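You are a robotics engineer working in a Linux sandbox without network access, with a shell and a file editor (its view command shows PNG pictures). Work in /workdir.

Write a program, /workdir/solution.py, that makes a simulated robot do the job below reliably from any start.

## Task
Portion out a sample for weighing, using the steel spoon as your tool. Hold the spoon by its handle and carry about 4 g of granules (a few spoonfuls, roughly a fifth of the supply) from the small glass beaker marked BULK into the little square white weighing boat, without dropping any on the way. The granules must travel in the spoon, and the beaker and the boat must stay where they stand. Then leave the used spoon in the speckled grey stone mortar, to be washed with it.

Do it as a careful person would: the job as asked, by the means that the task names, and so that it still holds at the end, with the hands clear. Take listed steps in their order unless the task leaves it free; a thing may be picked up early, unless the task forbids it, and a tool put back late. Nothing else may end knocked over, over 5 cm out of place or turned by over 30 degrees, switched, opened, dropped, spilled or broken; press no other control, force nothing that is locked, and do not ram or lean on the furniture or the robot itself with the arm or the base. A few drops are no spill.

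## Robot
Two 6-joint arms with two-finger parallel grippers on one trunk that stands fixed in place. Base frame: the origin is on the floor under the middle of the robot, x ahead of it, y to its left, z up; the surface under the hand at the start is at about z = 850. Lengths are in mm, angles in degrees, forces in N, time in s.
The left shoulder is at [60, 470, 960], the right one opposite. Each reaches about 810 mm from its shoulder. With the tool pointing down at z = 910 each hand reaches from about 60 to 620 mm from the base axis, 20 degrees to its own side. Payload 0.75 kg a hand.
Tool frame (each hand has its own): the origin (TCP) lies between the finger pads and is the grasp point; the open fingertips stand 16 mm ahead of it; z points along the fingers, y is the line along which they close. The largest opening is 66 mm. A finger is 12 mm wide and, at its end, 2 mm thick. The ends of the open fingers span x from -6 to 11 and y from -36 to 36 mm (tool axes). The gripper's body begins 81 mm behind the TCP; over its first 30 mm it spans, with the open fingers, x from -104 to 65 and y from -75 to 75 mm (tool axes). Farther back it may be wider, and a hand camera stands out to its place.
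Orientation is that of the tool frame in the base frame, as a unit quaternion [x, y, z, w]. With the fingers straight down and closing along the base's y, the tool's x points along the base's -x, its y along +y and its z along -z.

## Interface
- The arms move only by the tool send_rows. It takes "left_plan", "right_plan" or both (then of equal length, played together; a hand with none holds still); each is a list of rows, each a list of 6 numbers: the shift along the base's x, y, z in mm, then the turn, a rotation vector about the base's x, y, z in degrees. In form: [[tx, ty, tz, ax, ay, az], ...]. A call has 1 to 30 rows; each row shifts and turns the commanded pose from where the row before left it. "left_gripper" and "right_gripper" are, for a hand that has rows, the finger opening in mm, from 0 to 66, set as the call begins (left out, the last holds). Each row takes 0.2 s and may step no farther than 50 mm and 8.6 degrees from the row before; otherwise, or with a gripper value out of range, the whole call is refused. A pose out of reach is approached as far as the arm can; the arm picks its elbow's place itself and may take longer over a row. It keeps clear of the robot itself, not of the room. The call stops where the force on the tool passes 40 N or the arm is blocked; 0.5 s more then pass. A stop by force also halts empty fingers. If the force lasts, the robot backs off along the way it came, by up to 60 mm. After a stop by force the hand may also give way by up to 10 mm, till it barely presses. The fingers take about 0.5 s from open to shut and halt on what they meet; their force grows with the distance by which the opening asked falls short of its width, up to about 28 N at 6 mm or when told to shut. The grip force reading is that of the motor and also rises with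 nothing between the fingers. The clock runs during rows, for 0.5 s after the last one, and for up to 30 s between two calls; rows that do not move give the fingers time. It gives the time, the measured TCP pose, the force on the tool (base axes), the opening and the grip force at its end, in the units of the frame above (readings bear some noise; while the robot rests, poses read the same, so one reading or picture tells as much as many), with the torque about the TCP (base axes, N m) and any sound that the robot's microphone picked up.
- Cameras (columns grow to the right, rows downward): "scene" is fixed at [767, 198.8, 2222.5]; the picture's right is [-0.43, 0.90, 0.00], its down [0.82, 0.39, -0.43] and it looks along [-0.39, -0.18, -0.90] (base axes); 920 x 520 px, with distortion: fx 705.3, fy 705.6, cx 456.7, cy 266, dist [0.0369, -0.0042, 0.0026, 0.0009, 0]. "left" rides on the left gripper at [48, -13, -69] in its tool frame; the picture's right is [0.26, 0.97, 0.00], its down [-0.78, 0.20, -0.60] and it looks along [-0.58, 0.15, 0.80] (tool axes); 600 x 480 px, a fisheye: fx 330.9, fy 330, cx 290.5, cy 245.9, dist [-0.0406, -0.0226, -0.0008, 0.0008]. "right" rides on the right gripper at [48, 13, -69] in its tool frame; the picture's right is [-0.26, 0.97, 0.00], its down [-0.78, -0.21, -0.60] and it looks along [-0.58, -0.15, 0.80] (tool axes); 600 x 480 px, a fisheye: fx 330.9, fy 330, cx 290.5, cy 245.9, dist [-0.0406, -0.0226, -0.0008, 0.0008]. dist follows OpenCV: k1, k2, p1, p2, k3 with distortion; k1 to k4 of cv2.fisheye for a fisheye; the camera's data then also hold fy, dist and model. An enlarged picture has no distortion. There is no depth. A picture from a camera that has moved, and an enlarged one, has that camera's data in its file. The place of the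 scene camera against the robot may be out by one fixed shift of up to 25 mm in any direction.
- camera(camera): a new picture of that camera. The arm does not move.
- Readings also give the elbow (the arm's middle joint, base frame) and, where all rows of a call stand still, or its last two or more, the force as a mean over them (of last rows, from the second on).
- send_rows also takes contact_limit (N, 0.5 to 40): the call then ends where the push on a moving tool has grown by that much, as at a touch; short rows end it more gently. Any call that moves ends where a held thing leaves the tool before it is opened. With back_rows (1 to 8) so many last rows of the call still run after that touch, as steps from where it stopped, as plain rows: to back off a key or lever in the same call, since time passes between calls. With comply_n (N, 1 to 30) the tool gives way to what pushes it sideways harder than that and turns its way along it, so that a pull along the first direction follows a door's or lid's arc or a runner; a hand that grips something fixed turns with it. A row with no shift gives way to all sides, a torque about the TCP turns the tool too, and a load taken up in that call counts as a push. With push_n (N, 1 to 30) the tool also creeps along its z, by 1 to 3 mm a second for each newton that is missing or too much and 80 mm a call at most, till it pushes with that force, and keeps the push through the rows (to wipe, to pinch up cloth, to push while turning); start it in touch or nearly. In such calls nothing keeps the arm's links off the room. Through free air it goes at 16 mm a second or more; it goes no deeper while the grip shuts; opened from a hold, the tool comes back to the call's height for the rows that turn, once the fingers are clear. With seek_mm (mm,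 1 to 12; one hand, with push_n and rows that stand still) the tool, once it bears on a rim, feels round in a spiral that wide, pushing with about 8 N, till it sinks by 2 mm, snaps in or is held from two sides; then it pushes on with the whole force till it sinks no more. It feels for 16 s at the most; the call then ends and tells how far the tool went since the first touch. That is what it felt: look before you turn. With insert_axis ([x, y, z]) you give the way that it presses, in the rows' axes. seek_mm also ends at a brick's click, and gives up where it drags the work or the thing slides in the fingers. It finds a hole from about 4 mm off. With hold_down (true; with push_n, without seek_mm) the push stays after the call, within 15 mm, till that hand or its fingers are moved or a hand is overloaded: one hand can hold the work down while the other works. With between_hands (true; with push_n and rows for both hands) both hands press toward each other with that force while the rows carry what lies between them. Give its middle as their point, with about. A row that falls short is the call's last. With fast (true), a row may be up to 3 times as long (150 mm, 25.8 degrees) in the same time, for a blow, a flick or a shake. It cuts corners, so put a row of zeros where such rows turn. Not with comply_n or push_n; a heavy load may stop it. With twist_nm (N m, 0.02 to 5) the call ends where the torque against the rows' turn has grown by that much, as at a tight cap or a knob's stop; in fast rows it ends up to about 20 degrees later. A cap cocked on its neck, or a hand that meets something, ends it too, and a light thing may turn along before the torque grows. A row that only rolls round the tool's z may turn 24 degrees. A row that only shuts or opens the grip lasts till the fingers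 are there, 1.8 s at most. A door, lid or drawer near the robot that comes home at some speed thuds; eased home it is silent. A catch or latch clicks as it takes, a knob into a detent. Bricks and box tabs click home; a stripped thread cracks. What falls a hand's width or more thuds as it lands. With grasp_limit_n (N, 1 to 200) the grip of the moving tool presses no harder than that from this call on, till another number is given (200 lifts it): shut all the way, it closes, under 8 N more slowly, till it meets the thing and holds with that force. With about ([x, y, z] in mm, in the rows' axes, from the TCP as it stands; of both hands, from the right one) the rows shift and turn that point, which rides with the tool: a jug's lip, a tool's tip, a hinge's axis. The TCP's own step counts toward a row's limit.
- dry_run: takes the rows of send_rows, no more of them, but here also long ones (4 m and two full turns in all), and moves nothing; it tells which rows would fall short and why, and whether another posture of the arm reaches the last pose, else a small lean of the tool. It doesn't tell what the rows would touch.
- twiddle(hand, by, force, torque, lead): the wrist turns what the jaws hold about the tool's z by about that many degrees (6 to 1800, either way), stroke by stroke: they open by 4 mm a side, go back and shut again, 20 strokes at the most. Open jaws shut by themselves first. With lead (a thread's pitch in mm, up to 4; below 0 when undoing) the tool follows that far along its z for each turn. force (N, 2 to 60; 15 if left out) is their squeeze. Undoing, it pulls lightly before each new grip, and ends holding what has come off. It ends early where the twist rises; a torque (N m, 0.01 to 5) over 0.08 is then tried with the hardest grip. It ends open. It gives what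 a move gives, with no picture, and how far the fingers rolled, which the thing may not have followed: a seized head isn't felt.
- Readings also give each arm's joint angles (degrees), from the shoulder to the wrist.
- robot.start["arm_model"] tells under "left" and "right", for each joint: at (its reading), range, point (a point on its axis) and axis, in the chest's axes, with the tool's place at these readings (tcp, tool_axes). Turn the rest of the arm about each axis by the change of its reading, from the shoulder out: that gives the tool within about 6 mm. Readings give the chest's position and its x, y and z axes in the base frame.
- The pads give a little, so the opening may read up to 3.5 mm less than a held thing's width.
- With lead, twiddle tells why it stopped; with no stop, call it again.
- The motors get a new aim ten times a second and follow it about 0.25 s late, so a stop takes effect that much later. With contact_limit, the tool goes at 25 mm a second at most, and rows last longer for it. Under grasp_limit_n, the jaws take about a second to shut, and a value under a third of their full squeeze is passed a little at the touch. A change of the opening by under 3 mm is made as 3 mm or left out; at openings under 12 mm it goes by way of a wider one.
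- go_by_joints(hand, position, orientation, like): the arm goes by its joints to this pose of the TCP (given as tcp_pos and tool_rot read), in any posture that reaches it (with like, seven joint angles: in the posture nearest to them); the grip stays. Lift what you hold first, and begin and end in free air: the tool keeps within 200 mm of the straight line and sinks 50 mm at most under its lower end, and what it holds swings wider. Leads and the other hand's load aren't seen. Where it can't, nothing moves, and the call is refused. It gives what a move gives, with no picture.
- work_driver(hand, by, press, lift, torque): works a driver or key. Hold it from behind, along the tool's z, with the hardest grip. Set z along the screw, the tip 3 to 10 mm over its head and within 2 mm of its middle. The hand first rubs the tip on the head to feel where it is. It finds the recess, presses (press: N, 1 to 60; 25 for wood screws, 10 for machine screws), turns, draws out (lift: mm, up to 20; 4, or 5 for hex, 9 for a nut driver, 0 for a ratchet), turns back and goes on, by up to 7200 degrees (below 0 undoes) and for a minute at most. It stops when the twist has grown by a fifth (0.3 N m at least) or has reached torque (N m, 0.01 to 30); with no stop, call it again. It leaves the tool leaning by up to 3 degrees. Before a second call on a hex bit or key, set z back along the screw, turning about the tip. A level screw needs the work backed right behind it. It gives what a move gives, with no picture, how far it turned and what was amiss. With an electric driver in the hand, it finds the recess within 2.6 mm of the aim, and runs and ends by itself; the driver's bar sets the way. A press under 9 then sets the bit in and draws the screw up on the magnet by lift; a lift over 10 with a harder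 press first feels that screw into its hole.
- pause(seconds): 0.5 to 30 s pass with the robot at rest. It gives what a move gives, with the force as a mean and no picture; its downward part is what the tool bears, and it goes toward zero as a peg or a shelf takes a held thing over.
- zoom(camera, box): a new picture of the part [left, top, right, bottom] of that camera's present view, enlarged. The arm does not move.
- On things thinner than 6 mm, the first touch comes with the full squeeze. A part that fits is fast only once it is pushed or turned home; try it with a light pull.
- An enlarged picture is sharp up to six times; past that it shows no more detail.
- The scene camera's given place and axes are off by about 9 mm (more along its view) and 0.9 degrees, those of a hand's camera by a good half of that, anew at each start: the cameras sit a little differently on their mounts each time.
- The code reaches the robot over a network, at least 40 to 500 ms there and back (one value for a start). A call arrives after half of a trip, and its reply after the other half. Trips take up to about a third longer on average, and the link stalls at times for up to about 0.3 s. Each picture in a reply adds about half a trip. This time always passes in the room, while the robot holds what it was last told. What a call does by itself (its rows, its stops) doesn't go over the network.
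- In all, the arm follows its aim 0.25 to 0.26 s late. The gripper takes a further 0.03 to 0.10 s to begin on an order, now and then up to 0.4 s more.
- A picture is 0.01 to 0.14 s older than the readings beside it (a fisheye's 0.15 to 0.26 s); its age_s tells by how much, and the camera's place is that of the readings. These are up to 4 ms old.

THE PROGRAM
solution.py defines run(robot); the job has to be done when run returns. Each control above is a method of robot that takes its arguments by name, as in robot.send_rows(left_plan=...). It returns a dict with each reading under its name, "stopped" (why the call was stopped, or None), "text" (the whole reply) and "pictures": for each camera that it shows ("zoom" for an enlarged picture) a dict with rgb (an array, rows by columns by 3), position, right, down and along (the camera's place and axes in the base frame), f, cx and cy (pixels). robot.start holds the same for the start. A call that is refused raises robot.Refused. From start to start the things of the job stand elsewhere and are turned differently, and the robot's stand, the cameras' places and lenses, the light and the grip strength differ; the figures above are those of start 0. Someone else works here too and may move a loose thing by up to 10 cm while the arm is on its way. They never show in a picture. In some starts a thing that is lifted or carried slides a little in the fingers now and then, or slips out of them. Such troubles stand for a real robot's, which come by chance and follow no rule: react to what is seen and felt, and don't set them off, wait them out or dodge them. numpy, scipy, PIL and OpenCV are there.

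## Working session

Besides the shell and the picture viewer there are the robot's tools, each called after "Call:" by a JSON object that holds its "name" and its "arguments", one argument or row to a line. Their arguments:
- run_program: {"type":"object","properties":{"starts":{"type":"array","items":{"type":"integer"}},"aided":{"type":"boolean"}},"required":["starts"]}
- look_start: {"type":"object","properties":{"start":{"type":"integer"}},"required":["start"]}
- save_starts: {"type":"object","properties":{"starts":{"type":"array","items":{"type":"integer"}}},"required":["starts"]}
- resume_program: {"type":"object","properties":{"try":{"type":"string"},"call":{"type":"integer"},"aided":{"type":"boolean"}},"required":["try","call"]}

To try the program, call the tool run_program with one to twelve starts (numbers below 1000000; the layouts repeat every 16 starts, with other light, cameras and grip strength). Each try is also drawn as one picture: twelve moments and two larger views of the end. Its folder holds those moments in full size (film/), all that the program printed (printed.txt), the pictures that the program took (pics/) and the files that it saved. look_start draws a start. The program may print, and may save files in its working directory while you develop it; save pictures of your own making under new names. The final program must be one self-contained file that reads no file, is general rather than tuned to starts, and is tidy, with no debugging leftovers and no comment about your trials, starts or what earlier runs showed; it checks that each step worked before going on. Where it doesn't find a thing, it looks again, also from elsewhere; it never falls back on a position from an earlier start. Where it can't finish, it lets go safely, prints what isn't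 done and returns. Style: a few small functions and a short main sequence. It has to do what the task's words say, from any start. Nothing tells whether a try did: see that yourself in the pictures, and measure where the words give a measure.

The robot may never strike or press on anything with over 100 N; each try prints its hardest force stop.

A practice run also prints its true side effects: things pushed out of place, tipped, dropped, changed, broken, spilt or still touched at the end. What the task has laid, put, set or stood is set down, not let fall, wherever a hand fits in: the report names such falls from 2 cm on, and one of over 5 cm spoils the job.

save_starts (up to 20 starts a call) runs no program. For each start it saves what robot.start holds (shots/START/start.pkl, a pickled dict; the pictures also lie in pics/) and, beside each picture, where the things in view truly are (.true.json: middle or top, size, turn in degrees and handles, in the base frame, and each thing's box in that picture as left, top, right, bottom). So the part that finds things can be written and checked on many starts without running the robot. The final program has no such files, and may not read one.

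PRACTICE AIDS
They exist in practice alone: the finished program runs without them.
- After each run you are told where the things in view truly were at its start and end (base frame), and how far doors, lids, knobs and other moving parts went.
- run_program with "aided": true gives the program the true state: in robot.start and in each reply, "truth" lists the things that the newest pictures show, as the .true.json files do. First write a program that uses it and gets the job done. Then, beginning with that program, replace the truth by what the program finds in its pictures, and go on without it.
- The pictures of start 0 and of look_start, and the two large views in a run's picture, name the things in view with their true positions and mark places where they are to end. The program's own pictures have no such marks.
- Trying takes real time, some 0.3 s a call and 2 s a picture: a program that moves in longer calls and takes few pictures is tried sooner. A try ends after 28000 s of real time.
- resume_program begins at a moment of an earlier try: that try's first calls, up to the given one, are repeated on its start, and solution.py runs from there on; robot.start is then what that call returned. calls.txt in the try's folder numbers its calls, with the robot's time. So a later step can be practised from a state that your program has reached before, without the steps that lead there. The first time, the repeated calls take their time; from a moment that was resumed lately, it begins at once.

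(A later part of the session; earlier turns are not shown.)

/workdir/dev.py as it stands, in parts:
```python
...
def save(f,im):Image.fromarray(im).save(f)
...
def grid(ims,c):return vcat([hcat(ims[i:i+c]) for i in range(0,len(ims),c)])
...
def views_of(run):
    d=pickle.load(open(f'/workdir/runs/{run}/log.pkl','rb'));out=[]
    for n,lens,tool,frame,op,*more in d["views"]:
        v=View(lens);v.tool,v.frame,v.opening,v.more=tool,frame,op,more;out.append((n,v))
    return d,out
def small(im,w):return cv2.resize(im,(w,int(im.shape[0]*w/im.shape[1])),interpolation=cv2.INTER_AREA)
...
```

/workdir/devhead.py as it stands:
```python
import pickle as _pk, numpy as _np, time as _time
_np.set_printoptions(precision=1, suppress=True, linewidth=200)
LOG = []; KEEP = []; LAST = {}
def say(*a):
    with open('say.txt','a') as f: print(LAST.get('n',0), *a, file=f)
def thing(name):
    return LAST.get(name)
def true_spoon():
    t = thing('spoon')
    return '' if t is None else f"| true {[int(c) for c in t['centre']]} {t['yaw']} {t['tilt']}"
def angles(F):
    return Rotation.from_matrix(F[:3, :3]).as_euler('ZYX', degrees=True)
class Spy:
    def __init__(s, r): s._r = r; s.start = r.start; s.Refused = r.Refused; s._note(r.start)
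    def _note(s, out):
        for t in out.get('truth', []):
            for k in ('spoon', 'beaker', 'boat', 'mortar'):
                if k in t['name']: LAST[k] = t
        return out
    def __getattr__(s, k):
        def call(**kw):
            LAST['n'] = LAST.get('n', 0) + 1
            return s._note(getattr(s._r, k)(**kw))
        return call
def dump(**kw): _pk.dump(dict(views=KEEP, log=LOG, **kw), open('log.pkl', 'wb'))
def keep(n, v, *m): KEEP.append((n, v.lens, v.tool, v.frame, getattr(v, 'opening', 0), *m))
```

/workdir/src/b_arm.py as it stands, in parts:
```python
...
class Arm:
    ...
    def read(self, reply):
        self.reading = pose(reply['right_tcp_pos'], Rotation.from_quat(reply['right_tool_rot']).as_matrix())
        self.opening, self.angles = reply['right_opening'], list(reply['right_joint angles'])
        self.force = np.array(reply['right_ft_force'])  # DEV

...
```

```bash
cd /workdir && cat src/e_bench.py src/f_spoon.py
```

```text
WORK_CENTRE, WORK_HALF = np.array([400.0, -80.0, TABLE]), (200, 470)
PARKED, LEFT_PARKED = pose([250, -560, 1130], pointing(155, 90)), pose([300, 560, 1130], pointing(200, 90))
BETWEEN_FINGERS, BESIDE_SPOON = [(-0.33, -0.1, 0.94)], [(-0.2, 0.22, 0.95), (-0.2, -0.42, 0.88)]
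HAND_POINTS = np.array([[x, y * w, z] for z in (-81, -111, -150) for y in (-1, -0.5, 0, 0.5, 1)
                        for x, w in ((-104, 45), (-75, 50), (-45, 60), (-15, 75), (15, 75), (40, 55), (65, 35))]
                       + [[x, 13 + y, -62] for x in (35, 65) for y in (-18, 18)], float)
FINGER_POINTS = np.array([[x, y * np.interp(-z, (-14, 0, 20, 60), (5, 8, 15, 40)), z] for z in range(14, -65, -6)
                          for x in np.interp(-z, (-14, -6, 60), (0.3, 1, 2.6)) * np.array([-6, 9])
                          for y in (-1, -0.5, 0, 0.5, 1)])
SPOON_POINTS = np.vstack([OUTLINES['spoon'][0][::4], [[-5, 0, -4.8], [-12, 0, -7.6], [-23, 0, -9.3], [-34, 0, -7.2]],
                          [[x, y, -5.5] for x in (-14, -23, -32) for y in (-8, 8)]])


class Bench:
    """Where the things of the job stand, and how high the bench is built up everywhere else."""

    def __init__(self, robot):
        self.robot, self.at, self.z, self.shift = robot, {}, TABLE, np.zeros(3)
        self.clutter = self.empty_mortar = None

    def overhead(self, at=None, half=None):
        """A picture from the scene camera: the whole of it, or enlarged on what lies within half of a point."""
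        if at is None:
            view = View(self.robot.camera(camera='scene')['pictures']['scene'])
        else:
            view = enlarged(self.robot, 'scene', View(self.robot.start['pictures']['scene']), at - self.shift, half)
        view.frame[:3, 3] += self.shift
        return view

    def note_clutter(self, view):
        """Takes everything bright or coloured that isn't part of the job for a tall thing."""
        view.frame = pose(self.shift) @ view.given
        image, points = view.from_above(np.array([460.0, -100.0, TABLE]), (300, 640), 4, view.rgb)
        grey = image.mean(2)
        marked = (grey > 2.5 * np.median(grey[60:-60, 30:-30])) | (np.ptp(image, axis=2) > 40)
        for name, radius in (('boat', 60), ('beaker', 55), ('mortar', 105)):
            marked &= norm(points[..., :2] - self.at[name][:2, 3], axis=2) > radius
        marked = cv2.morphologyEx(marked.astype(np.uint8), cv2.MORPH_OPEN, np.ones((5, 5), np.uint8))
        _, blobs = cv2.connectedComponents(marked)
        marked[np.isin(blobs, blobs[:, :12])] = 0
        self.clutter = cKDTree(points[::3, ::3][marked[::3, ::3] > 0][:, :2])

    def height(self, points, margin=12, but=()):
        """The height of what stands within margin of each point."""
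        x = points[:, 0]
        height = np.where((x < 185) | (x > 640), 50.0, 0)
        if self.clutter is not None:
            height[np.isfinite(self.clutter.query(points[:, :2], distance_upper_bound=margin + 12)[0])] = 92
        for name, radius, top in (('boat', 41, BOAT_HEIGHT), ('beaker', 29, BEAKER_HEIGHT),
                                  ('mortar', MORTAR_RADIUS, MORTAR_HEIGHT)):
            if name not in but and name in self.at:
                near = norm(points[:, :2] - self.at[name][:2, 3], axis=1) < radius + margin
                height = np.maximum(height, near * top)
        return self.z + height

    def room(self, tools, points, **options):
        """The least gap between points of the tool and what stands below them."""
        placed = np.vstack([apply(tool, points) for tool in tools])
        return (placed[:, 2] - self.height(placed, **options)).min()


def slack(tools):
    """How many degrees the joints stay inside their ranges along a run of poses."""
    q = np.array([inverse(tool) for tool in tools])
    if len(q) > 1 and np.abs(np.diff(q, axis=0)).max() > 90:
        return -90
    return min((q - JOINT_LOW).min(), (JOINT_HIGH - q).min())


def carried(arm):
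    """Points of the hand and of what it holds."""
    return np.vstack([HAND_POINTS, FINGER_POINTS] + ([] if arm.hold is None else [apply(arm.hold, SPOON_POINTS)]))


def raised(tool, by):
    return pose(UP * by) @ tool


def rising(tool, by, mm=25):
    """Joint angles that raise the tool, and draw it in where the arm would stretch too far."""
    return [inverse(step, EASY_ELBOW) for step in between(tool, raised(tool, max(by, 0)), mm, 5)]


def travel(arm, bench, tool, **options):
    """Goes to a pose by the lowest arch that keeps the hand and its load off everything."""
    points, start = carried(arm), forward(arm.goal)

    def lifted(end, level):
        return rising(end, bench.z + level - apply(end, points)[:, 2].min())

    for level in (0, 50, 85, 110, 140, 180, 220):
        up, down = lifted(start, level), lifted(tool, level)[::-1] + [inverse(tool)]
        over = by_joints(up[-1], down[0])
        ends = min(bench.room([start], points), bench.room([tool], points))
        if bench.room([forward(q) for q in over], points, margin=20) >= min(15, ends + 10 * (level > 0)):
            break
    return arm.play(up + over + down[1:], **options)


def viewpoints(bench, arm, target, distance, rays=BETWEEN_FINGERS, pitches=(50, 75, 100, 125)):
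    """Free tool poses from which the hand's camera has a point along one of some rays in the tool's axes."""
    found, points = [], carried(arm)
    for ray, pitch, heading in product(rays, pitches, range(0, 360, 15)):
        axes = pointing(heading, pitch)
        tool = pose(target - axes @ (arm.mount[:3, 3] + distance * np.array(ray) / norm(ray)), axes)
        if slack([tool]) > 0 and bench.room([tool], points, margin=30) > 25:
            found.append(tool)
    if not found:
        raise Trouble('found no place to look from')
    easy = [tool for tool in found if inverse(tool)[2] > EASY_ELBOW]
    return easy if len(easy) >= len(found) / 3 else found


def nearest(arm, tools):
    return sorted(tools, key=lambda tool: norm(inverse(tool) - arm.goal))


def without_swing(arm, tools):
    """The poses that the wrist reaches without rolling far round, which would tip the spoon; all if there are none."""
    return [tool for tool in tools if abs(inverse(tool)[5] - arm.goal[5]) < 120] or tools


def approach(arm, bench, point, distance):
    """Goes to the nearest place with a view of a point from above; False where there is none."""
    rays, grip = (BETWEEN_FINGERS, 66) if arm.hold is None else (BESIDE_SPOON, None)
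    try:
        tools = viewpoints(bench, arm, point, distance, rays, (40, 55, 70, 90))
    except Trouble:
        return False
    travel(arm, bench, nearest(arm, tools)[0], rest=2, grip=grip)
    return True


def spot_anywhere(arm, bench, name):
    """Yields likely places of a thing: from overhead, then from the hand's camera at several places."""
    travel(arm, bench, PARKED)
    score, frame, _ = SPOTTERS[name](bench.overhead(), WORK_CENTRE, WORK_HALF)
    if score > 1:
        yield frame
    for y in (-350, -130, 90):
        place = np.array([400.0, y, bench.z])
        if approach(arm, bench, place, 330):
            score, frame, _ = SPOTTERS[name](arm.look(), place, 220)
            if score > 1:
                yield frame


def measure_place(arm, bench, name, guess=None):
    """Measures where a thing stands. Returns the picture of it; None where it isn't at its place."""
    guess = bench.at[name] if guess is None else guess
    half, rise, reaches = (85, 1, (14, 9, 5, 3)) if name == 'mortar' else (42, 0.2, (8, 5, 3, 1.5, 1))
    view = arm.look(guess[:3, 3], half)
    frame, share = fit_outline(view, name, guess, [6, 6, rise, 0.1, 0.1, 5], reaches)
    say(name, (frame - bench.at[name])[:3, 3], round(share, 2), thing(name) and thing(name)['centre'])  # DEV
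    keep(name, view, frame)  # DEV
    if share < 0.55:
        return None
    bench.at[name] = pose(frame[:3, 3], rz(azimuth(frame[:3, 0])))
    return view


def locate(arm, bench, name, tool):
    """Measures a thing's place from a pose. One that has been moved is searched for, and the step starts anew."""
    travel(arm, bench, tool, rest=2)
    view = measure_place(arm, bench, name)
    if view is not None:
        return view
    for guess in spot_anywhere(arm, bench, name):
        if approach(arm, bench, guess[:3, 3], 230):
            guess = SPOTTERS[name](arm.look(), guess[:3, 3], 30)[1]
            guess[2, 3] += bench.z - TABLE
            if measure_place(arm, bench, name, guess) is not None:
                raise Trouble(f'the {name} was not at its place')
    raise Trouble(f'the {name} was not found')


def survey(arm, bench):
    """Finds the beaker, the boat and the mortar, and calibrates the arm and its camera on the first two."""
    arm.reset('left', LEFT_PARKED)
    arm.reset('right', PARKED)
    overhead = bench.overhead()
    for name in ('beaker', 'boat', 'mortar'):
        score, frame, _ = SPOTTERS[name](overhead, WORK_CENTRE, WORK_HALF)
        frame = frame if score > 1 else next(spot_anywhere(arm, bench, name), None)
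        if frame is None:
            raise Trouble(f'the {name} was not found')
        bench.at[name] = frame
    rough = {name: bench.at[name][:3, 3].copy() for name in ('beaker', 'boat')}
    sightings, places, distance = [], rough, max(230, 1.3 * norm(rough['beaker'] - rough['boat']))
    for part in np.linspace(0, 1, 9):
        tools = viewpoints(bench, arm, np.mean(list(places.values()), 0), distance)
        travel(arm, bench, sorted(tools, key=lambda tool: inverse(tool)[5])[round(part * (len(tools) - 1))], rest=2)
        view = arm.look()
        for name in places:
            seen = sight(view, name, places[name], 60 if sightings else 90)
            sightings += [] if seen is None else [(view.angles, name, seen)]
        if sightings:
            zero, arm.mount, places, errors = adjust(arm.given_mount, sightings, rough)
            arm.zero, arm.goal = zero, arm.goal + zero - arm.zero
    say('calibration', len(sightings), arm.zero, (arm.mount - arm.given_mount)[:3, 3], *places.values(), errors.max().round(1))  # DEV
    if len(sightings) < 11 or np.percentile(errors, 85) > 1.5:
        raise Trouble('could not calibrate the hand on the beaker and the boat')
    bench.z = places['boat'][2] - BOAT_HEIGHT
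    bench.shift = np.mean([places[name] - rough[name] for name in places], 0)
    bench.at['mortar'][:3, 3] += bench.shift
    for name in places:
        bench.at[name][:3, 3] = places[name]
    bench.note_clutter(overhead)
    bench.empty_mortar = bench.overhead(bench.at['mortar'][:3, 3], 80)


MIDDLE, PINCH = np.array([-70.0, 0, 0]), np.array([-92.0, 0, -3.3])
WORK_PITCH = 54
# Grasps by preference: the hand's pitch, its heading against the spoon's, and a shift along the handle.
GRASPS = [(pitch, heading, shift) for shift in (0, 16, -26)
          for pitch, heading in ((WORK_PITCH, 0), (70, 0), (90, 0), (90, 180), (70, 180), (54, 180))]

# Ways in which the spoon may have moved in the fingers: along its handle, and dipping.
SLIDES = [(0, 0), (-7, 0), (7, 0), (0, 7), (0, -7), (0, 16), (14, 0), (-14, 0)]


def grasp_of(spoon, pitch, heading=0, shift=0):
    """The tool pose that takes the lying spoon by the edges of its handle."""
    axes = pointing(heading, pitch)
    return spoon @ pose(PINCH + [shift, 0, 0] - 12 * axes[:, 2], axes)


def can_grasp(bench, tool, spare=2):
    way = [raised(tool, by) for by in (0, 30, 60, 90)]
    return (slack(way) > spare - 2 and bench.room(way, HAND_POINTS, margin=6 + 2 * spare) > 3 + spare
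            and bench.room(way, FINGER_POINTS * [1, 1.3, 1], margin=6 + 2 * spare) > -8 + spare)


def lying_spoon(arm, bench, expected, half):
    """The pose of the spoon on the bench, as the hand's camera shows it; None where it isn't seen.
    Half of its roll is left out: the fingers then reach low enough, and turn it that far as they close."""
    spotted = spot_spoon(arm.look(), apply(expected, MIDDLE), half)[1]
    view = arm.look(apply(spotted, MIDDLE), 85)
    guesses = [pose([*guess[:2, 3], bench.z + SPOON_DEPTH], rz(azimuth(guess[:3, 0])))
               for guess in (expected, spotted, spotted @ pose(2 * MIDDLE, rz(180)))]
    fits = [fit_outline(view, 'spoon', guess, [6, 6, 0.15, 12, 0.1, 5], (8, 5, 3, 1.5), MIDDLE - UP * 9)
            for guess in guesses]
    spoon, share = max(fits, key=share_of)
    say('lying', apply(spoon, MIDDLE), angles(spoon), round(share, 2), true_spoon())  # DEV
    keep('lying', view, spoon)  # DEV
    if share < 0.52 or spoon[2, 2] < 0.92:
        return None
    return spoon @ pose(PINCH, rx(-np.degrees(np.arcsin(spoon[2, 1])) / 2)) @ pose(-PINCH)


def find_spoon(arm, bench):
    for guess in spot_anywhere(arm, bench, 'spoon'):
        spoon = lying_spoon(arm, bench, guess, 50) if approach(arm, bench, apply(guess, MIDDLE), 210) else None
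        if spoon is not None:
            return spoon
    raise Trouble('the spoon was not found on the bench')


def measure_hold(arm):
    """Measures how the spoon sits in the fingers and tells whether that worked; arm.hold is None once it is gone."""
    view = arm.look(apply(arm.tool @ arm.hold, [-40, 0, 0]), 45)
    held, spread = view.tool @ arm.hold, [5, 1, 0.6, 10, 4, 2]
    slid = [held @ pose(PINCH + [slide, 0, 0], ry(dip)) @ pose(-PINCH) for slide, dip in SLIDES]
    moved = max((fit_outline(view, 'spoon', guess, spread, (5, 3, 1.5, 0.8), PINCH) for guess in slid), key=share_of)
    kept = fit_outline(view, 'spoon', held, spread, (1.5, 0.8), PINCH)
    spoon, share = moved if share_of(moved) > share_of(kept) + 0.12 else kept
    say('held', int(spoon is moved[0]), round(share, 2), 'open', arm.opening, 'pinch', apply(inv(view.tool) @ spoon, PINCH), angles(pose([0, 0, 0], pointing(0, WORK_PITCH)) @ inv(view.tool) @ spoon), 'mid', apply(spoon, MIDDLE - 2.3 * UP), angles(spoon), true_spoon())  # DEV
    keep('held', view, spoon)  # DEV
    if share > 0.55:
        arm.hold = inv(view.tool) @ spoon
    elif arm.opening < 1:
        arm.hold = None
    return share > 0.55


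def check_hold(arm):
    measure_hold(arm)
    if arm.hold is None:
        raise Trouble('the spoon has left the fingers')


def lower(arm, tool):
    """Lowers the hand to a pose, and a little further, till it rests on the bench."""
    arm.settle(raised(tool, 8))
    for height in (3, 1, 0, -1, -2, -3, -4):
        if arm.line([raised(tool, height)], mm=3, touching=True)[2] > 1.1 and height < 1 or arm.stopped:
            break
    say('touch', height, (arm.tool - tool)[:3, 3], arm.stopped, arm.force)  # DEV


def take(arm, bench, spoon, grasp):
    """Takes the lying spoon and lifts it; arm.hold stays None where it doesn't come along."""
    travel(arm, bench, raised(grasp_of(spoon, *grasp), 60), rest=2, grip=66)
    spoon = lying_spoon(arm, bench, spoon, 12)
    if spoon is None or not can_grasp(bench, grasp_of(spoon, *grasp), spare=0):
        return
    tool = grasp_of(spoon, *grasp)
    arm.line([raised(tool, 25)], grip=24)
    lower(arm, tool)
    arm.grip(0, rows=4)
    say('shut', grasp, arm.opening, (arm.tool - tool)[:3, 3], true_spoon())  # DEV
    if arm.opening > 3:
        arm.hold = inv(arm.tool) @ spoon
    else:
        arm.grip(24)
    arm.line([raised(tool, 15)], mm=5, touching=True)
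    arm.line([raised(tool, 60)], rest=2)


def lay_down(arm, bench):
    """Lays the spoon on a free part of the bench, so that the working grasp fits there."""
    spoons = [pose([x, y, bench.z + SPOON_DEPTH], rz(yaw)) @ pose(-MIDDLE)
              for x in range(290, 480, 35) for y in range(-480, -140, 35) for yaw in range(0, 360, 20)]
    for tool in nearest(arm, [spoon @ inv(arm.hold) for spoon in spoons]):
        spoon = tool @ arm.hold
        working = grasp_of(spoon, WORK_PITCH)
        if (slack([working]) > 15 and slack([tool]) > 5 and can_grasp(bench, tool)
                and bench.room([spoon], SPOON_POINTS, margin=40) > -1
                and bench.room([working], HAND_POINTS, margin=30) > 5):
            travel(arm, bench, raised(tool, 30))
            lower(arm, tool)
            arm.grip(24)
            arm.hold = None
            arm.line([raised(tool, 15)], mm=5, touching=True)
            arm.line([raised(tool, 60)], rest=2, grip=66)
            return spoon
    raise Trouble('found no free place for the spoon')


def sits_well(arm):
    """Whether the spoon is held by its handle's edges, at about the working place and angle."""
    if arm.hold is None or not measure_hold(arm):
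        return False
    off = inv(grasp_of(np.eye(4), WORK_PITCH) @ arm.hold)
    slide, twist = (apply(off, PINCH) - PINCH)[0], np.abs(turn_of(off[:3, :3]))
    return arm.opening > 4.5 and -14 < slide < 5 and (twist < [8, 12, 6]).all()


def pick_up(arm, bench):
    """Ends with the spoon in the working grasp; moves it first where that grasp doesn't fit."""
    spoon, misses = None, 0
    for _ in range(10):
        if arm.hold is not None:
            spoon = lay_down(arm, bench)
        if spoon is None:
            spoon = find_spoon(arm, bench)
        grasps = [grasp for grasp in GRASPS if can_grasp(bench, grasp_of(spoon, *grasp))]
        if not grasps:
            raise Trouble('the spoon lies where the hand has no room')
        grasp = grasps[misses // 2 % len(grasps)]
        take(arm, bench, spoon, grasp)
        spoon, misses = None, misses + 1 if arm.hold is None else 0
        if grasp == GRASPS[0] and sits_well(arm):
            return
    raise Trouble('the spoon could not be picked up')
```

```bash
cd /workdir && cat rep.py bench_pic.py build.py yl.py devend.py; python rep.py 059; python bench_pic.py 059_start143
```

```text
exec(open('dev.py').read())
import re
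runs=sorted(glob.glob(f'runs/{sys.argv[1]}_start*'),key=lambda r:int(r.split('start')[1]));crops=[]
for r in runs:
    L=open(r+'/say.txt').read().splitlines();g=lambda k:[l.split() for l in L if l.split()[1]==k]
    H=[(l.split()[0],float(l.split()[3]),np.array([float(x) for x in re.findall(r'-?\d+\.\d*',l[l.index('pinch'):l.index('mid')])])) for l in L if l.split()[1]=='held']
    jumps=[f"{b[0]}:{b[1]}{(b[2]-a[2]).round(1)}" for a,b in zip(H,H[1:]) if (np.abs(b[2]-a[2])>[1.5,1,1.5,1.5,2,4]).any()]
    d,V=views_of(r[5:]);v=[v for n,v in V if n=='sall'];S=[]
    if v:S=[p for p in strays(v[0],d['at'],d['z']) if v[0].from_above(p,22,1)[0].astype(float).std()<.3*np.median(v[0].from_above(p,22,1)[0])+8 and (v[0].from_above(p,22,1)[0]>np.median(v[0].from_above(p,22,1)[0])*1.5+15).sum()<70];crops+=[cv2.putText(v[0].from_above(p,30,.6,v[0].rgb)[0].copy(),r.split('start')[1],(2,12),0,.4,(255,255,0)) for p in S]
    print(r[5:],'g',[x[2] for x in g('grams')][1:],'push',[x[2] for x in g('pushed')],'over',min([x[2] for x in g('over')] or [0]),'takes',len(g('shut')),'minshare',min([h[1] for h in H] or [0]),'chg',[x[2] for x in g('changed')],'stops',len(g('STOP')),'strays',len(S),*jumps)
if crops:save('v/a.png',grid(crops,12))
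exec(open('dev.py').read())
ims=[]
for p in sys.argv[1:]:
  for r in sorted(glob.glob(f'runs/{p}*')):
    d,V=views_of(r[5:]);v=[v for n,v in V if n=='sall'][0]
    S=strays(v,d['at'],d['z']);print(r,[(p-d['at']['boat'][:3,3]).round() for p in S])
    c=np.r_[(d['at']['boat']+d['at']['beaker'])[:2,3]/2,d['z']]
    im,P=v.from_above(c,(170,260),.7,v.rgb);im=im.copy()
    for p in S:cv2.circle(im,tuple(((p-P[0,0])[:2]/.7).astype(int)),12,(255,0,0),1)
    ims.append(im)
save('v/a.png',grid(ims,4))
import glob,sys
src=''.join(open(f).read() for f in sorted(glob.glob('/workdir/src/*.py')))
mode=sys.argv[1]
if mode=='final':
    src=''.join(l for l in src.splitlines(True) if not l.rstrip().endswith('# DEV'))
else:
    src=open('/workdir/devhead.py').read()+src+open('/workdir/devdump.py').read()+open('/workdir/devend.py').read()+f'DUMP={mode=="dump"}\n'
    if len(sys.argv)>2:src+=open(sys.argv[2]).read()
open('/workdir/solution.py','w').write(src)
compile(src,'solution.py','exec')
import glob,re,sys,numpy as np
np.set_printoptions(precision=2,suppress=True,linewidth=170)
rows=[]
for p in sys.argv[1:]:
  for r in sorted(glob.glob(f'runs/{p}_*')):
    last=None;k=0;cur=None
    for l in open(r+'/say.txt'):
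        w=l.split()
        if len(w)<2:continue
        if w[1]=='misses':m=[float(x) for x in re.findall(r'-?\d+\.\d*',l)];cur=m
        if w[1]=='pushed':pu=float(w[2])
        if w[1]=='grams':
            g=float(w[2])
            if cur is not None and last is not None:rows.append([int(r.split('start')[1]),k,g-last,pu,reach]+cur);k+=1
            last=g;reach=float(w[-1]);cur=None
R=np.array(rows);print(len(R))
for k in range(8):
    s=R[R[:,1]==k]
    if len(s):print(k,len(s),'yield',np.percentile(s[:,2],[0,10,50,90,100]),'push',np.percentile(s[:,3],[0,10,50,90,100]),'reach',s[:,4].mean().round(1))
print('miss mean',R[:,5:].mean(0));print('miss sd',R[:,5:].std(0))
s=R[R[:,1]>0];X=np.c_[np.ones(len(s)),s[:,1],s[:,3:]];b=np.linalg.lstsq(X,s[:,2],rcond=None)[0];print(b, (s[:,2]-X@b).std(), s[:,2].std())
for lo,hi in ((-9,0),(0,.7),(.7,1.5),(1.5,2.5),(2.5,9)):
    t=s[(s[:,3]>lo)&(s[:,3]<=hi)];print(lo,hi,len(t),t[:,2].mean().round(2),t[:,2].std().round(2))
def finish(robot,arm,bench):
    try:
        if 'boat' in bench.at:keep('sall',bench.overhead((bench.at['boat']+bench.at['beaker'])[:3,3]/2,240))
        if DUMP:dump_boat(robot,arm,bench)
    except Trouble as e:print(e)
    dump(at=bench.at,z=bench.z)
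059_start140 g ['1.91', '2.95', '3.66', '4.49'] push ['1.3', '2.1', '1.5', '1.4'] over 107.0 takes 1 minshare 0.69 chg ['1051'] stops 0 strays 0
059_start141 g ['0.86', '1.83', '2.3', '2.95', '3.35', '3.45', '3.6', '3.89'] push ['-0.4', '1.6', '2.0', '2.2', '0.6', '0.9', '2.1', '0.9'] over 108.0 takes 2 minshare 0.61 chg ['1095'] stops 0 strays 0
059_start142 g ['1.8', '2.89', '3.82'] push ['-0.6', '0.4', '0.1'] over 108.0 takes 2 minshare 0.67 chg ['1233'] stops 0 strays 0
059_start143 g ['0.58', '1.46', '2.63', '2.67', '3.25', '4.04'] push ['-0.6', '-0.2', '0.2', '-0.1', '-0.0', '3.4'] over 107.0 takes 3 minshare 0.52 chg ['1053'] stops 6 strays 6 327:0.92[ 1.9 -0.5  5.3 -0.8 -2.  -3.5]
059_start144 g ['0.66', '1.58', '2.35', '3.36', '4.07'] push ['-1.4', '-2.1', '-0.3', '-0.7', '-0.6'] over 108.0 takes 1 minshare 0.61 chg ['1005'] stops 0 strays 0
059_start145 g ['1.4', '2.54', '3.37', '3.51', '4.29'] push ['1.3', '1.2', '0.6', '-0.6', '1.4'] over 107.0 takes 1 minshare 0.65 chg ['1100'] stops 0 strays 0
059_start146 g ['1.3', '2.3', '2.29', '2.66', '2.92', '3.12', '3.27', '3.38', '3.31', '3.36', '3.43', '3.63', '3.6', '3.85'] push ['1.5', '0.7', '1.1', '1.7', '2.5', '1.0', '0.9', '1.0', '0.8', '0.8', '1.3', '1.0', '0.6', '1.4'] over 106.0 takes 1 minshare 0.58 chg ['1205'] stops 0 strays 0
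059_start147 g ['1.33', '3.14', '3.68', '4.19'] push ['2.9', '2.5', '0.2', '0.8'] over 106.0 takes 1 minshare 0.58 chg ['1143'] stops 0 strays 0
runs/059_start143 [array([  38., -150.,  -14.]), array([ 23., -94., -14.]), array([  5., -48., -14.]), array([-57.,  -5., -14.]), array([-69.,   7., -14.]), array([ 89.,  31., -14.]), array([-29.,  34., -14.]), array([ 17.,  43., -14.]), array([-153.,   85.,  -14.]), array([ 98., 103., -14.]), array([-42., 229., -14.])]
```

View /workdir/v/a.png

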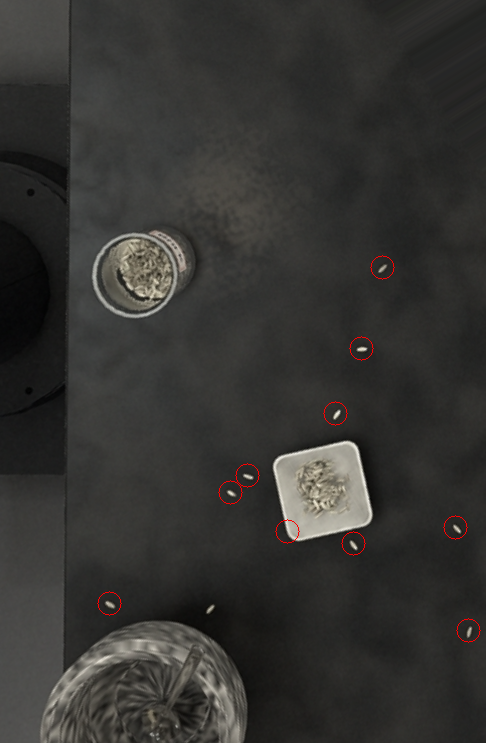

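```bash
cd /workdir && ls runs/059_start143 runs/059_start143/film; cat runs/059_start143/printed.txt; cut -c1-200 runs/059_start143/say.txt | grep -v "^[0-9.]* held" | head -120
```

```text
runs/059_start143:
calls.txt
film
film.png
log.pkl
pics
printed.txt
say.txt
solution.py

runs/059_start143/film:
00_0s.png
01_25s.png
02_60s.png
03_85s.png
04_110s.png
05_170s.png
06_225s.png
07_319s.png
08_395s.png
09_500s.png
10_692s.png
11_743s.png
the boat holds about 0.0 g
the boat holds about 0.6 g
the boat holds about 1.5 g
the boat holds about 2.6 g
the boat holds about 2.7 g
the boat holds about 3.3 g
the boat holds about 4.0 g
stow: stopped in row 7 (right hand): the force on the tool passed its limit at 40 N (the readings are from after the stop); the commanded pose is now the measured one
stow: stopped in row 6 (right hand): the force on the tool passed its limit at 40 N (the readings are from after the stop); the commanded pose is now the measured one
stow: stopped in row 4 (right hand): the force on the tool passed its limit at 40 N (the readings are from after the stop); the commanded pose is now the measured one
22 calibration 18 [ 0.  -0.1  0.3 -1.8  1.3 -1.5] [ 1.5 -4.7  0.5] [ 360.2 -133.   921.8] [478.3  29.7 865.3] 0.5
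25 boat [ 0.4 -0.4 -0.4] 0.94 None
27 boat [-1.2  0.3 -0.1] 1.0 None
29 boat [ 1.1  0.4 -0.1] 1.0 None
29 grams 0.01 [-0.6  0.7  0. ] reach 21.8
34 lying [ 345.6 -256.3  858.6] [-100.3    0.    -2.8] 0.94 
37 lying [ 335.4 -240.   858.5] [38.5 -0.1  3.4] 0.2 
42 lying [ 436.1 -286.7  858.3] [-97.4   0.2  14.3] 0.91 
45 lying [ 435.4 -287.5  858.3] [-97.4   0.2  14.7] 0.95 
52 touch -1 [-0.1  0.5  0.9] None [ 8.1  7.8 12.9]
53 shut (70, 0, 0) 5.9 [0.2 0.9 0.2] 
64 touch -2 [ 0.5 -0.5 -0.6] None [-2.9 -2.3  8.5]
70 lying [ 429.1 -340.2  858.6] [-99.8   0.   -1.9] 0.95 
78 touch -2 [ 1.  -0.1 -0.6] None [8.  6.  7.6]
79 shut (54, 0, 0) 5.9 [ 0.9 -0.5 -0.4] 
82 plan (110, 0) (100, 0, 70, -90) [15.9 15.8 16. ] 49 49
85 beaker [0.6 0.1 0.2] 0.72 None
89 beaker [-0.3  0.9 -0. ] 0.88 None
94 misses [-1.  -0.   1.5] [ 0.2 -0.9  0.9] [0.5 0.2 0.5] [-0.7 -1.4 -0.3] [-0.1 -0.6 -0.4]
99 beaker [ 0.2 -1.5  0.1] 0.75 None
99 pushed -0.6 expected 0.01
103 boat [-0.7  0.  -0. ] 0.72 None
108 over 107.0
112 boat [ 1.  -0.3  0. ] 1.0 None
114 boat [-1.7 -0.  -0. ] 1.0 None
116 boat [1.2 0.6 0.1] 0.99 None
116 grams 0.58 [-5.2  1.5  0. ] reach 22.6
117 plan (110, 0) (100, 0, 80, -90) [16.  15.9 16.2] 52 51
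119 beaker [ 0.2 -0.2  0.2] 0.74 None
123 beaker [-0.1  1.1 -0. ] 0.95 None
128 misses [0.  0.5 0.4] [ 1.  -0.7  0.6] [-0.7 -0.1 -0.2] [-0.2 -0.8 -0.6] [-1.   0.4 -0.2]
133 beaker [ 0.1 -1.4  0.1] 0.74 None
133 pushed -0.2 expected 1.11
137 boat [-0.5 -0.4 -0. ] 0.74 None
142 over 108.0
146 boat [ 1.4 -1.1  0.1] 0.97 None
148 boat [-1.7  0.1 -0.1] 1.0 None
150 boat [ 1.   0.5 -0. ] 1.0 None
150 grams 1.46 [-2.9 -1.7  0. ] reach 23.3
151 plan (100, 0) (100, 0, 80, -90) [15.8 16.  16.2] 52 53
153 beaker [-0.   0.1  0. ] 0.74 None
158 beaker [-0.2  1.6 -0. ] 0.85 None
163 misses [ 0.7  0.6 -1.4] [ 0.1 -0.   0.5] [ 0.5 -0.3 -0.6] [0.4 0.5 0.2] [-0.3 -0.9 -0.8]
168 beaker [ 0.3 -1.4 -0. ] 0.81 None
168 pushed 0.2 expected 2.24
172 boat [-0.4 -0.7 -0.1] 0.76 None
177 over 108.0
181 boat [0.9 0.1 0. ] 0.99 None
183 boat [-1.5 -0.2 -0. ] 1.0 None
185 boat [ 1.8 -0.8 -0. ] 0.96 None
185 grams 2.63 [-4.  -0.1  0. ] reach 23.8
186 plan (100, 0) (100, 0, 80, -90) [15.8 16.  16.3] 52 54
188 beaker [0.  0.2 0. ] 0.74 None
192 beaker [-0.2  0.5 -0. ] 0.86 None
197 misses [ 2.3 -0.8  0.4] [ 0.8  0.5 -0.7] [ 1.2  0.3 -0.3] [ 0.5  0.3 -0. ] [ 0.2 -1.1  0.3]
202 beaker [-0.1 -0.7  0. ] 0.76 None
202 pushed -0.1 expected 3.69
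206 boat [-1.3  0.7 -0. ] 0.76 None
211 over 107.0
214 boat [ 1.3 -0.8  0. ] 1.0 None
216 boat [-1.6 -0.  -0.1] 1.0 None
218 boat [ 1.6 -0.6  0.1] 0.97 None
218 grams 2.67 [-3.8  0.4  0. ] reach 24.0
219 plan (100, 0) (100, 0, 80, -90) [15.9 16.1 16.3] 53 48
221 beaker [-0.2  0.4  0.1] 0.74 None
225 beaker [-0.   0.9  0. ] 0.9 None
230 misses [ 1.8  1.1 -1.4] [1.9 0.7 2.1] [ 0.6  0.5 -0.2] [ 0.5 -0.3  1.1] [ 0.6 -0.7 -1.3]
235 beaker [-0.1 -1.  -0. ] 0.76 None
235 pushed -0.0 expected 2.7
239 boat [-0.8  0.3 -0. ] 0.77 None
244 over 107.0
247 boat [ 0.9 -0.2  0.1] 0.97 None
249 boat [-1.6 -0.2 -0.1] 1.0 None
251 boat [ 1.6 -0.7  0.1] 0.97 None
251 grams 3.25 [-2.9  0.4  0. ] reach 24.0
252 plan (100, 0) (100, 0, 80, -90) [15.9 16.1 16.3] 53 48
254 beaker [0.  0.4 0. ] 0.73 None
259 beaker [-1.2  1.6 -0. ] 0.85 None
264 misses [ 0.2  0.5 -3.1] [1.1 0.6 1.3] [ 0.8  0.2 -0.1] [ 1.2 -0.7  1.4] [ 0.1  1.9 -1.1]
269 beaker [ 0.3  1.7 -0. ] 0.72 None
269 pushed 3.4 expected 3.77
273 boat [-0.8  0.8  0. ] 0.79 None
278 over 107.0
281 boat [0.7 0.2 0. ] 0.99 None
283 boat [-1.7 -0.2 -0.1] 1.0 None
285 boat [ 2.  -0.8  0.1] 1.0 None
285 grams 4.04 [-2.8  0.6  0. ] reach 22.9
288 mortar [4.1 0.4 1.5] 0.91 None
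288 mortar way 496 (140, 56, -60, 24) [82.1 24.  14.7]
288 tip over 10.916820325398692
289 STOP [62.7 42.3 39.7 -6.3 59.5 81.4] stopped in row 30 (right hand): the force on the tool passed its limit at 40 N (the readings are from after the stop); the commanded pose is now the measured o
290 stay [63.  42.1 39.7 -6.7 59.6 82.1]
291 STOP [63.2 42.2 40.7 -7.7 57.5 77.7] stopped in row 7 (right hand): the force on the tool passed its limit at 40 N (the readings are from after the stop); the commanded pose is now the measured on
292 stay [63.5 42.  40.9 -8.1 57.4 78. ]
297 mortar [ 0.5  0.5 -0.2] 0.9 None
297 mortar way 550 (140, 56, -60, 24) [81.9 23.8 14.7]
297 tip over 10.858377689332686
298 STOP [62.2 42.5 39.1 -4.8 61.  84.2] stopped in row 30 (right hand): the force on the tool passed its limit at 40 N (the readings are from after the stop); the commanded pose is now the measured o
299 stay [62.3 42.8 38.6 -4.9 61.3 84.4]
300 STOP [62.6 42.5 39.6 -6.4 58.6 79.6] stopped in row 6 (right hand): the force on the tool passed its limit at 40 N (the readings are from after the stop); the commanded pose is now the measured on
301 stay [62.7 42.4 39.2 -6.7 58.8 79.8]
310 touch 0 [1.2 0.7 3.7] None [19.8  3.1 14.3]
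316 lying [ 465.3 -235.7  858.6] [139.7  -0.   -2.8] 0.92 
323 touch 0 [2.  0.7 1.5] None [-24.6  -5.    0.3]
324 shut (54, 0, 0) 6.0 [2.5 0.8 1.7] 
329 mortar [-0.1 -0.1  0.3] 0.89 None
329 mortar way 759 (110, 56, -75, 24) [82.3 24.3 17.9]
329 tip over 7.6242889764828305
330 STOP [ 68.4  43.2  37.6 -24.3  66.7 106.3] stopped in row 30 (right hand): the force on the tool passed its limit at 40 N (the readings are from after the stop); the commanded pose is now the meas
331 stay [ 68.4  42.9  37.6 -24.4  66.8 106.5]
332 STOP [ 68.7  42.5  39.9 -26.2  64.5 105.6] stopped in row 4 (right hand): the force on the tool passed its limit at 40 N (the readings are from after the stop); the commanded pose is now the measu
333 stay [ 68.7  42.5  39.6 -26.2  64.8 105.7]
338 mortar [-0.5 -0.1  0. ] 0.84 None
338 mortar way 793 (110, 56, -75, 24) [82.3 24.3 20.6]
338 tip over 11.940092094020242
343 inside [ 0.3 -1.  -0.4] 
344 open 
346 left  None
349 changed 1053
```

```bash
cd /workdir && cat dev.py when.py; grep -n "held" runs/059_start143/say.txt | cut -c1-200; sed -n 1,400p runs/059_start143/calls.txt | awk '$0 ~ /./' | cut -c1-170 | awk 'NR>=125 && NR<=175'
```

```text
import pickle,json,glob,time,sys,os
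exec(open("/workdir/devhead.py").read());LOG=None;say=print
for f in sorted(glob.glob('/workdir/src/*.py')):exec(open(f).read())
np.set_printoptions(precision=2,suppress=True,linewidth=170)
from PIL import Image
def load(f):
    p=json.load(open(f[:-4]+'.json'))
    for k in ['position','right','down','along','dist']:
        if k in p:p[k]=np.array(p[k],float)
    p['rgb']=np.array(Image.open(f).convert('RGB'));return p
class Fake:
    def __init__(s,n):s.start=pickle.load(open(f'/workdir/shots/{n}/start.pkl','rb'))
def save(f,im):Image.fromarray(im).save(f)
def vcat(ims):
    w=max(i.shape[1] for i in ims);return np.vstack([np.pad(i,((0,0),(0,w-i.shape[1]),(0,0))) for i in ims])
def hcat(ims):
    h=max(i.shape[0] for i in ims);return np.hstack([np.pad(i,((0,h-i.shape[0]),(0,0),(0,0))) for i in ims])
def grid(ims,c):return vcat([hcat(ims[i:i+c]) for i in range(0,len(ims),c)])
def draw(view,name,frame,k=3,pad=15,reach=None,txt=''):
    uv=view.project(apply(frame,OUTLINES[name][0]));ok=view.sees(apply(frame,OUTLINES[name][0]))
    if not ok.any():return view.rgb
    lo=np.maximum(uv[ok].min(0)-pad,0).astype(int);hi=(uv[ok].max(0)+pad).astype(int)
    im=cv2.resize(view.rgb[lo[1]:hi[1],lo[0]:hi[0]],None,fx=k,fy=k,interpolation=cv2.INTER_CUBIC)
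    for p in uv[ok]:cv2.circle(im,tuple((((p-lo+.5)*k-.5)*16).astype(int)),16,(255,0,0),-1,16,4)
    if reach:
        e=find_edges(view,name,frame,reach)
        for p,w in zip(e[0],e[2]):
            if w>.4:cv2.circle(im,tuple((((p-lo+.5)*k-.5)*16).astype(int)),16,(0,255,0),-1,16,4)
    cv2.putText(im,txt,(2,14),0,.5,(255,255,0));return im
def views_of(run):
    d=pickle.load(open(f'/workdir/runs/{run}/log.pkl','rb'));out=[]
    for n,lens,tool,frame,op,*more in d["views"]:
        v=View(lens);v.tool,v.frame,v.opening,v.more=tool,frame,op,more;out.append((n,v))
    return d,out
def small(im,w):return cv2.resize(im,(w,int(im.shape[0]*w/im.shape[1])),interpolation=cv2.INTER_AREA)
def layout(n):
    T=json.load(open(f'shots/{n}/pics/000_scene.true.json'))['things']
    g=lambda k:[t for t in T if k in t['name']][0]
    b=Bench(None)
    for name,h in (('beaker',72.5),('boat',16),('mortar',90)):b.at[name]=pose([*g(name)['centre'][:2],850+h],rz(g(name)['yaw']))
    b.note_clutter(View(Fake(n).start['pictures']['scene']))
    sp=g('spoon');S=pose([*sp['centre'][:2],859.3],rz(sp['yaw']))@pose([70,0,0])
    return b,S
def count_on_table(v,centre,half,step=.25,exclude=()):
    im,P=v.from_above(np.array(centre,float),half,step)
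    bg=cv2.medianBlur(im.astype(np.uint8),101).astype(np.float32);bg=np.minimum(bg,np.median(im)*1.5)
    top=np.percentile(im[im>np.median(im)+80],70)
    m=(im>bg+.42*(top-bg))
    for c,r in exclude:m&=norm(P[...,:2]-c[:2],axis=2)>r
    n,lab,st,_=cv2.connectedComponentsWithStats(m.astype(np.uint8));A=st[1:,4]*step**2;A=A[A>4]
    one=np.median(A[A<1.45*np.percentile(A,25)])
    return np.maximum(np.round(A/one),1).sum(),A.sum()/one,one,(m*255).astype(np.uint8)
def strays(v,at,z):
    c=np.r_[(at['boat']+at['beaker'])[:2,3]/2,z+1];im,P=v.from_above(c,(170,330),.6)
    bg=cv2.medianBlur(im.astype(np.uint8),31).astype(np.float32)
    m=(im>bg*1.6+25)&(bg<np.median(im)*1.9)
    for k,r in (('boat',27),('beaker',30),('mortar',66)):
        for h in np.linspace(0,1,6):
            top=at[k][:3,3];top=np.r_[top[:2],z+(top[2]-z)*h];e=v.frame[:3,3];g=e+(top-e)*(e[2]-z)/(e[2]-top[2])
            if k=='boat':m&=np.abs((P-g)@at[k][:3,:3])[...,:2].max(-1)>32
            else:m&=norm(P[...,:2]-g[:2],axis=2)>r+2
    n,lab,st,cen=cv2.connectedComponentsWithStats(m.astype(np.uint8))
    return [P[int(c[1]),int(c[0])] for s,c in zip(st[1:],cen[1:]) if 6<s[4]*.36<60 and max(s[2:4])<28 and P[int(c[1]),int(c[0])][0]>at['boat'][0,3]-170]
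exec(open('dev.py').read())
r=sys.argv[1];p=np.array([*map(float,sys.argv[2:4]),851.]);ims=[]
for f in sorted(glob.glob(f'runs/{r}/pics/*.png')):
    v=View(load(f))
    if v.sees(p[None])[0] and (p-v.frame[:3,3])@v.frame[:3,2]>0:
        im=cv2.resize(v.from_above(p,25,.4,v.rgb)[0],(120,120));cv2.putText(im,os.path.basename(f)[:-4],(1,115),0,.4,(255,255,0));ims.append(im)
save('v/a.png',grid(ims,12))
16:82 held 1 0.94 open 5.9 pinch [ 0.5 -0.7 11.6] [ 0.1 -0.8 -1.8] mid [ 427.7 -340.1  915.9] [-100.    -1.1   -2.9] 
19:86 held 0 0.62 open 5.9 pinch [ 0.6 -0.9 11.5] [-0.1 -0.5 -0.7] mid [ 378.2 -188.9  949.9] [109.8   0.4   1. ] 
24:102 held 0 0.88 open 5.9 pinch [ 0.4 -0.8 11. ] [ 0.1 -0.4 -0.3] mid [487.  -29.7 948.2] [100.3   0.5   0.7] 
31:117 held 0 0.94 open 6.0 pinch [ 0.2 -0.6 10.7] [ 0.3 -0.2  0.5] mid [457.6 -46.  951.7] [120.2  -0.1   0.5] 
34:120 held 0 0.68 open 6.0 pinch [ 0.2 -0.6 10.5] [ 0.2 -0.2  0.6] mid [ 378.1 -186.5  950.4] [109.8   0.2   0. ] 
39:136 held 0 0.89 open 5.9 pinch [ 0.1 -0.7 10.5] [-0.1 -0.   0.5] mid [491.9 -28.6 949.7] [99.4  0.5 -0.4] 
46:151 held 0 0.92 open 5.9 pinch [-0.1 -0.7 10.4] [-0.   0.3  1.3] mid [458.9 -44.2 954.7] [120.1   0.5   0.9] 
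49:154 held 0 0.68 open 5.9 pinch [-0.  -0.7 10.4] [-0.1  0.4  0.6] mid [ 370.8 -189.1  951.2] [100.    0.3  -1. ] 
54:171 held 0 0.79 open 5.9 pinch [ 0.1 -0.7 10.3] [0.1 0.8 1.2] mid [492.1 -28.6 949.9] [99.9  0.7  1. ] 
61:186 held 0 0.9 open 5.9 pinch [-0.2 -0.7 10. ] [0.1 0.9 2.2] mid [412.5   4.2 963. ] [75.2 13.3  2.2] 
64:189 held 0 0.65 open 5.9 pinch [-0.1 -0.7 10. ] [0.2 1.  2.2] mid [ 371.2 -188.3  950.5] [99.9  0.2 -0.2] 
69:205 held 0 0.78 open 5.7 pinch [-0.2 -0.6  9.8] [0.3 1.2 1.5] mid [493.  -29.6 951.4] [99.7  0.1 -0.8] 
76:219 held 0 0.87 open 5.9 pinch [-0.8 -0.6  9.5] [0.6 1.5 2.8] mid [413.8   4.4 962. ] [75.4 13.9  3. ] 
79:222 held 0 0.7 open 5.9 pinch [-0.8 -0.5  9.5] [0.7 1.7 2. ] mid [ 370.3 -189.   951.4] [100.    0.5  -0.8] 
84:238 held 0 0.79 open 5.9 pinch [-0.9 -0.5  9.6] [0.7 1.7 1.9] mid [494.1 -30.4 950.5] [99.8  0.4  0.1] 
91:252 held 0 0.86 open 5.9 pinch [-1.4 -0.6  9.7] [0.7 1.9 2.7] mid [416.8   1.7 962.6] [75.5 14.1  2.6] 
94:255 held 0 0.62 open 5.9 pinch [-1.4 -0.5  9.7] [0.7 2.1 2.2] mid [ 370.3 -187.4  950.7] [100.    0.3  -0.4] 
99:272 held 0 0.74 open 5.9 pinch [-0.9 -0.4  9.2] [0.8 0.6 2.1] mid [494.  -30.3 954.1] [99.8 -1.1 -0.4] 
106:286 held 0 0.91 open 5.7 pinch [-1.4 -0.4  9. ] [ 0.7 -0.1  2.5] mid [404.6   2.8 954.5] [60.7  0.1  2.4] 
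114:294 held 0 0.53 open 5.7 pinch [-0.8 -0.3  9.4] [0.8 0.1 3. ] mid [ 369.8  134.  1005.3] [133.6  42.  -49. ] 
115:295 held 0 0.56 open 5.7 pinch [-0.7 -0.3  9.4] [0.7 0.1 3.1] mid [ 369.7  134.  1005.4] [133.5  42.  -49. ] 
123:303 held 0 0.52 open 5.7 pinch [-1.  -0.2  9.1] [ 0.7 -0.1  1.8] mid [ 375.   130.7 1013.5] [132.3  39.7 -49.4] 
124:304 held 0 0.53 open 5.7 pinch [-1.  -0.2  9. ] [0.8 0.2 2.6] mid [ 375.1  130.5 1013.6] [132.1  39.9 -48.7] 
129:327 held 1 0.92 open 6.0 pinch [ 0.9 -0.7 14.3] [-0.  -1.8 -0.9] mid [ 463.  -235.9  916.6] [139.6  -1.5  -2.3] 
137:335 held 0 0.6 open 6.0 pinch [ 1.2 -0.6 14.3] [ 0.5 -1.5  1.1] mid [ 369.1  124.  1004.7] [113.4  41.8 -51.6] 
138:336 held 0 0.6 open 6.0 pinch [ 1.2 -0.6 14. ] [ 0.6 -1.5  1.8] mid [ 368.8  123.7 1004.9] [113.5  41.8 -50.9] 
125 225.1 s send_rows
126 226.3 s send_rows
127 228.6 s send_rows
128 232.2 s send_rows
129 235.4 s send_rows
130 242.0 s send_rows
131 243.0 s send_rows
132 246.6 s send_rows
133 246.7 s zoom
134 253.4 s send_rows
135 255.2 s send_rows
136 255.3 s zoom
137 255.8 s zoom
138 258.9 s send_rows
139 260.6 s send_rows
140 267.4 s send_rows
141 270.8 s send_rows
142 275.6 s send_rows
143 282.2 s send_rows
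144 283.4 s send_rows
145 285.4 s send_rows
146 285.5 s zoom
147 288.0 s send_rows
148 288.1 s zoom
149 291.2 s send_rows
150 291.3 s zoom
151 291.7 s zoom
152 297.3 s send_rows
153 297.4 s zoom
154 297.6 s zoom
155 302.5 s send_rows
156 303.3 s send_rows
157 304.1 s send_rows
158 304.2 s zoom
159 307.1 s send_rows
160 309.4 s send_rows
161 310.6 s send_rows
162 312.6 s send_rows
163 316.2 s send_rows
164 319.4 s send_rows
165 326.0 s send_rows
166 327.0 s send_rows
167 330.6 s send_rows
168 330.7 s zoom
169 337.4 s send_rows
170 339.2 s send_rows
171 339.3 s zoom
172 339.9 s zoom
173 344.0 s send_rows
174 345.6 s send_rows
175 352.2 s send_rows
```

```bash
cd /workdir && cat > t14.py <<'E'
exec(open('dev.py').read())
d,V=views_of(sys.argv[1])
print([(i,n) for i,(n,v) in enumerate(V)])
a,b=int(sys.argv[2]),int(sys.argv[3])
ims=[]
for i,(n,v) in enumerate(V):
    if a<=i<=b:
        im=small(v.rgb,380);cv2.putText(im,f'{i} {n}',(2,14),0,.5,(255,255,0));ims.append(im)
save('v/a.png',grid(ims,4))
E
python t14.py 059_start143 36 47
```

```text
[(0, 'count'), (1, 'count'), (2, 'count'), (3, 'lying'), (4, 'lying'), (5, 'lying'), (6, 'lying'), (7, 'lying'), (8, 'held'), (9, 'beaker'), (10, 'held'), (11, 'beaker'), (12, 'beaker'), (13, 'held'), (14, 'boat'), (15, 'count'), (16, 'count'), (17, 'count'), (18, 'held'), (19, 'beaker'), (20, 'held'), (21, 'beaker'), (22, 'beaker'), (23, 'held'), (24, 'boat'), (25, 'count'), (26, 'count'), (27, 'count'), (28, 'held'), (29, 'beaker'), (30, 'held'), (31, 'beaker'), (32, 'beaker'), (33, 'held'), (34, 'boat'), (35, 'count'), (36, 'count'), (37, 'count'), (38, 'held'), (39, 'beaker'), (40, 'held'), (41, 'beaker'), (42, 'beaker'), (43, 'held'), (44, 'boat'), (45, 'count'), (46, 'count'), (47, 'count'), (48, 'held'), (49, 'beaker'), (50, 'held'),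 (51, 'beaker'), (52, 'beaker'), (53, 'held'), (54, 'boat'), (55, 'count'), (56, 'count'), (57, 'count'), (58, 'held'), (59, 'beaker'), (60, 'held'), (61, 'beaker'), (62, 'beaker'), (63, 'held'), (64, 'boat'), (65, 'count'), (66, 'count'), (67, 'count'), (68, 'held'), (69, 'mortar'), (70, 'held'), (71, 'held'), (72, 'mortar'), (73, 'held'), (74, 'held'), (75, 'lying'), (76, 'held'), (77, 'mortar'), (78, 'held'), (79, 'held'), (80, 'mortar'), (81, 'm1'), (82, 'sall')]
```

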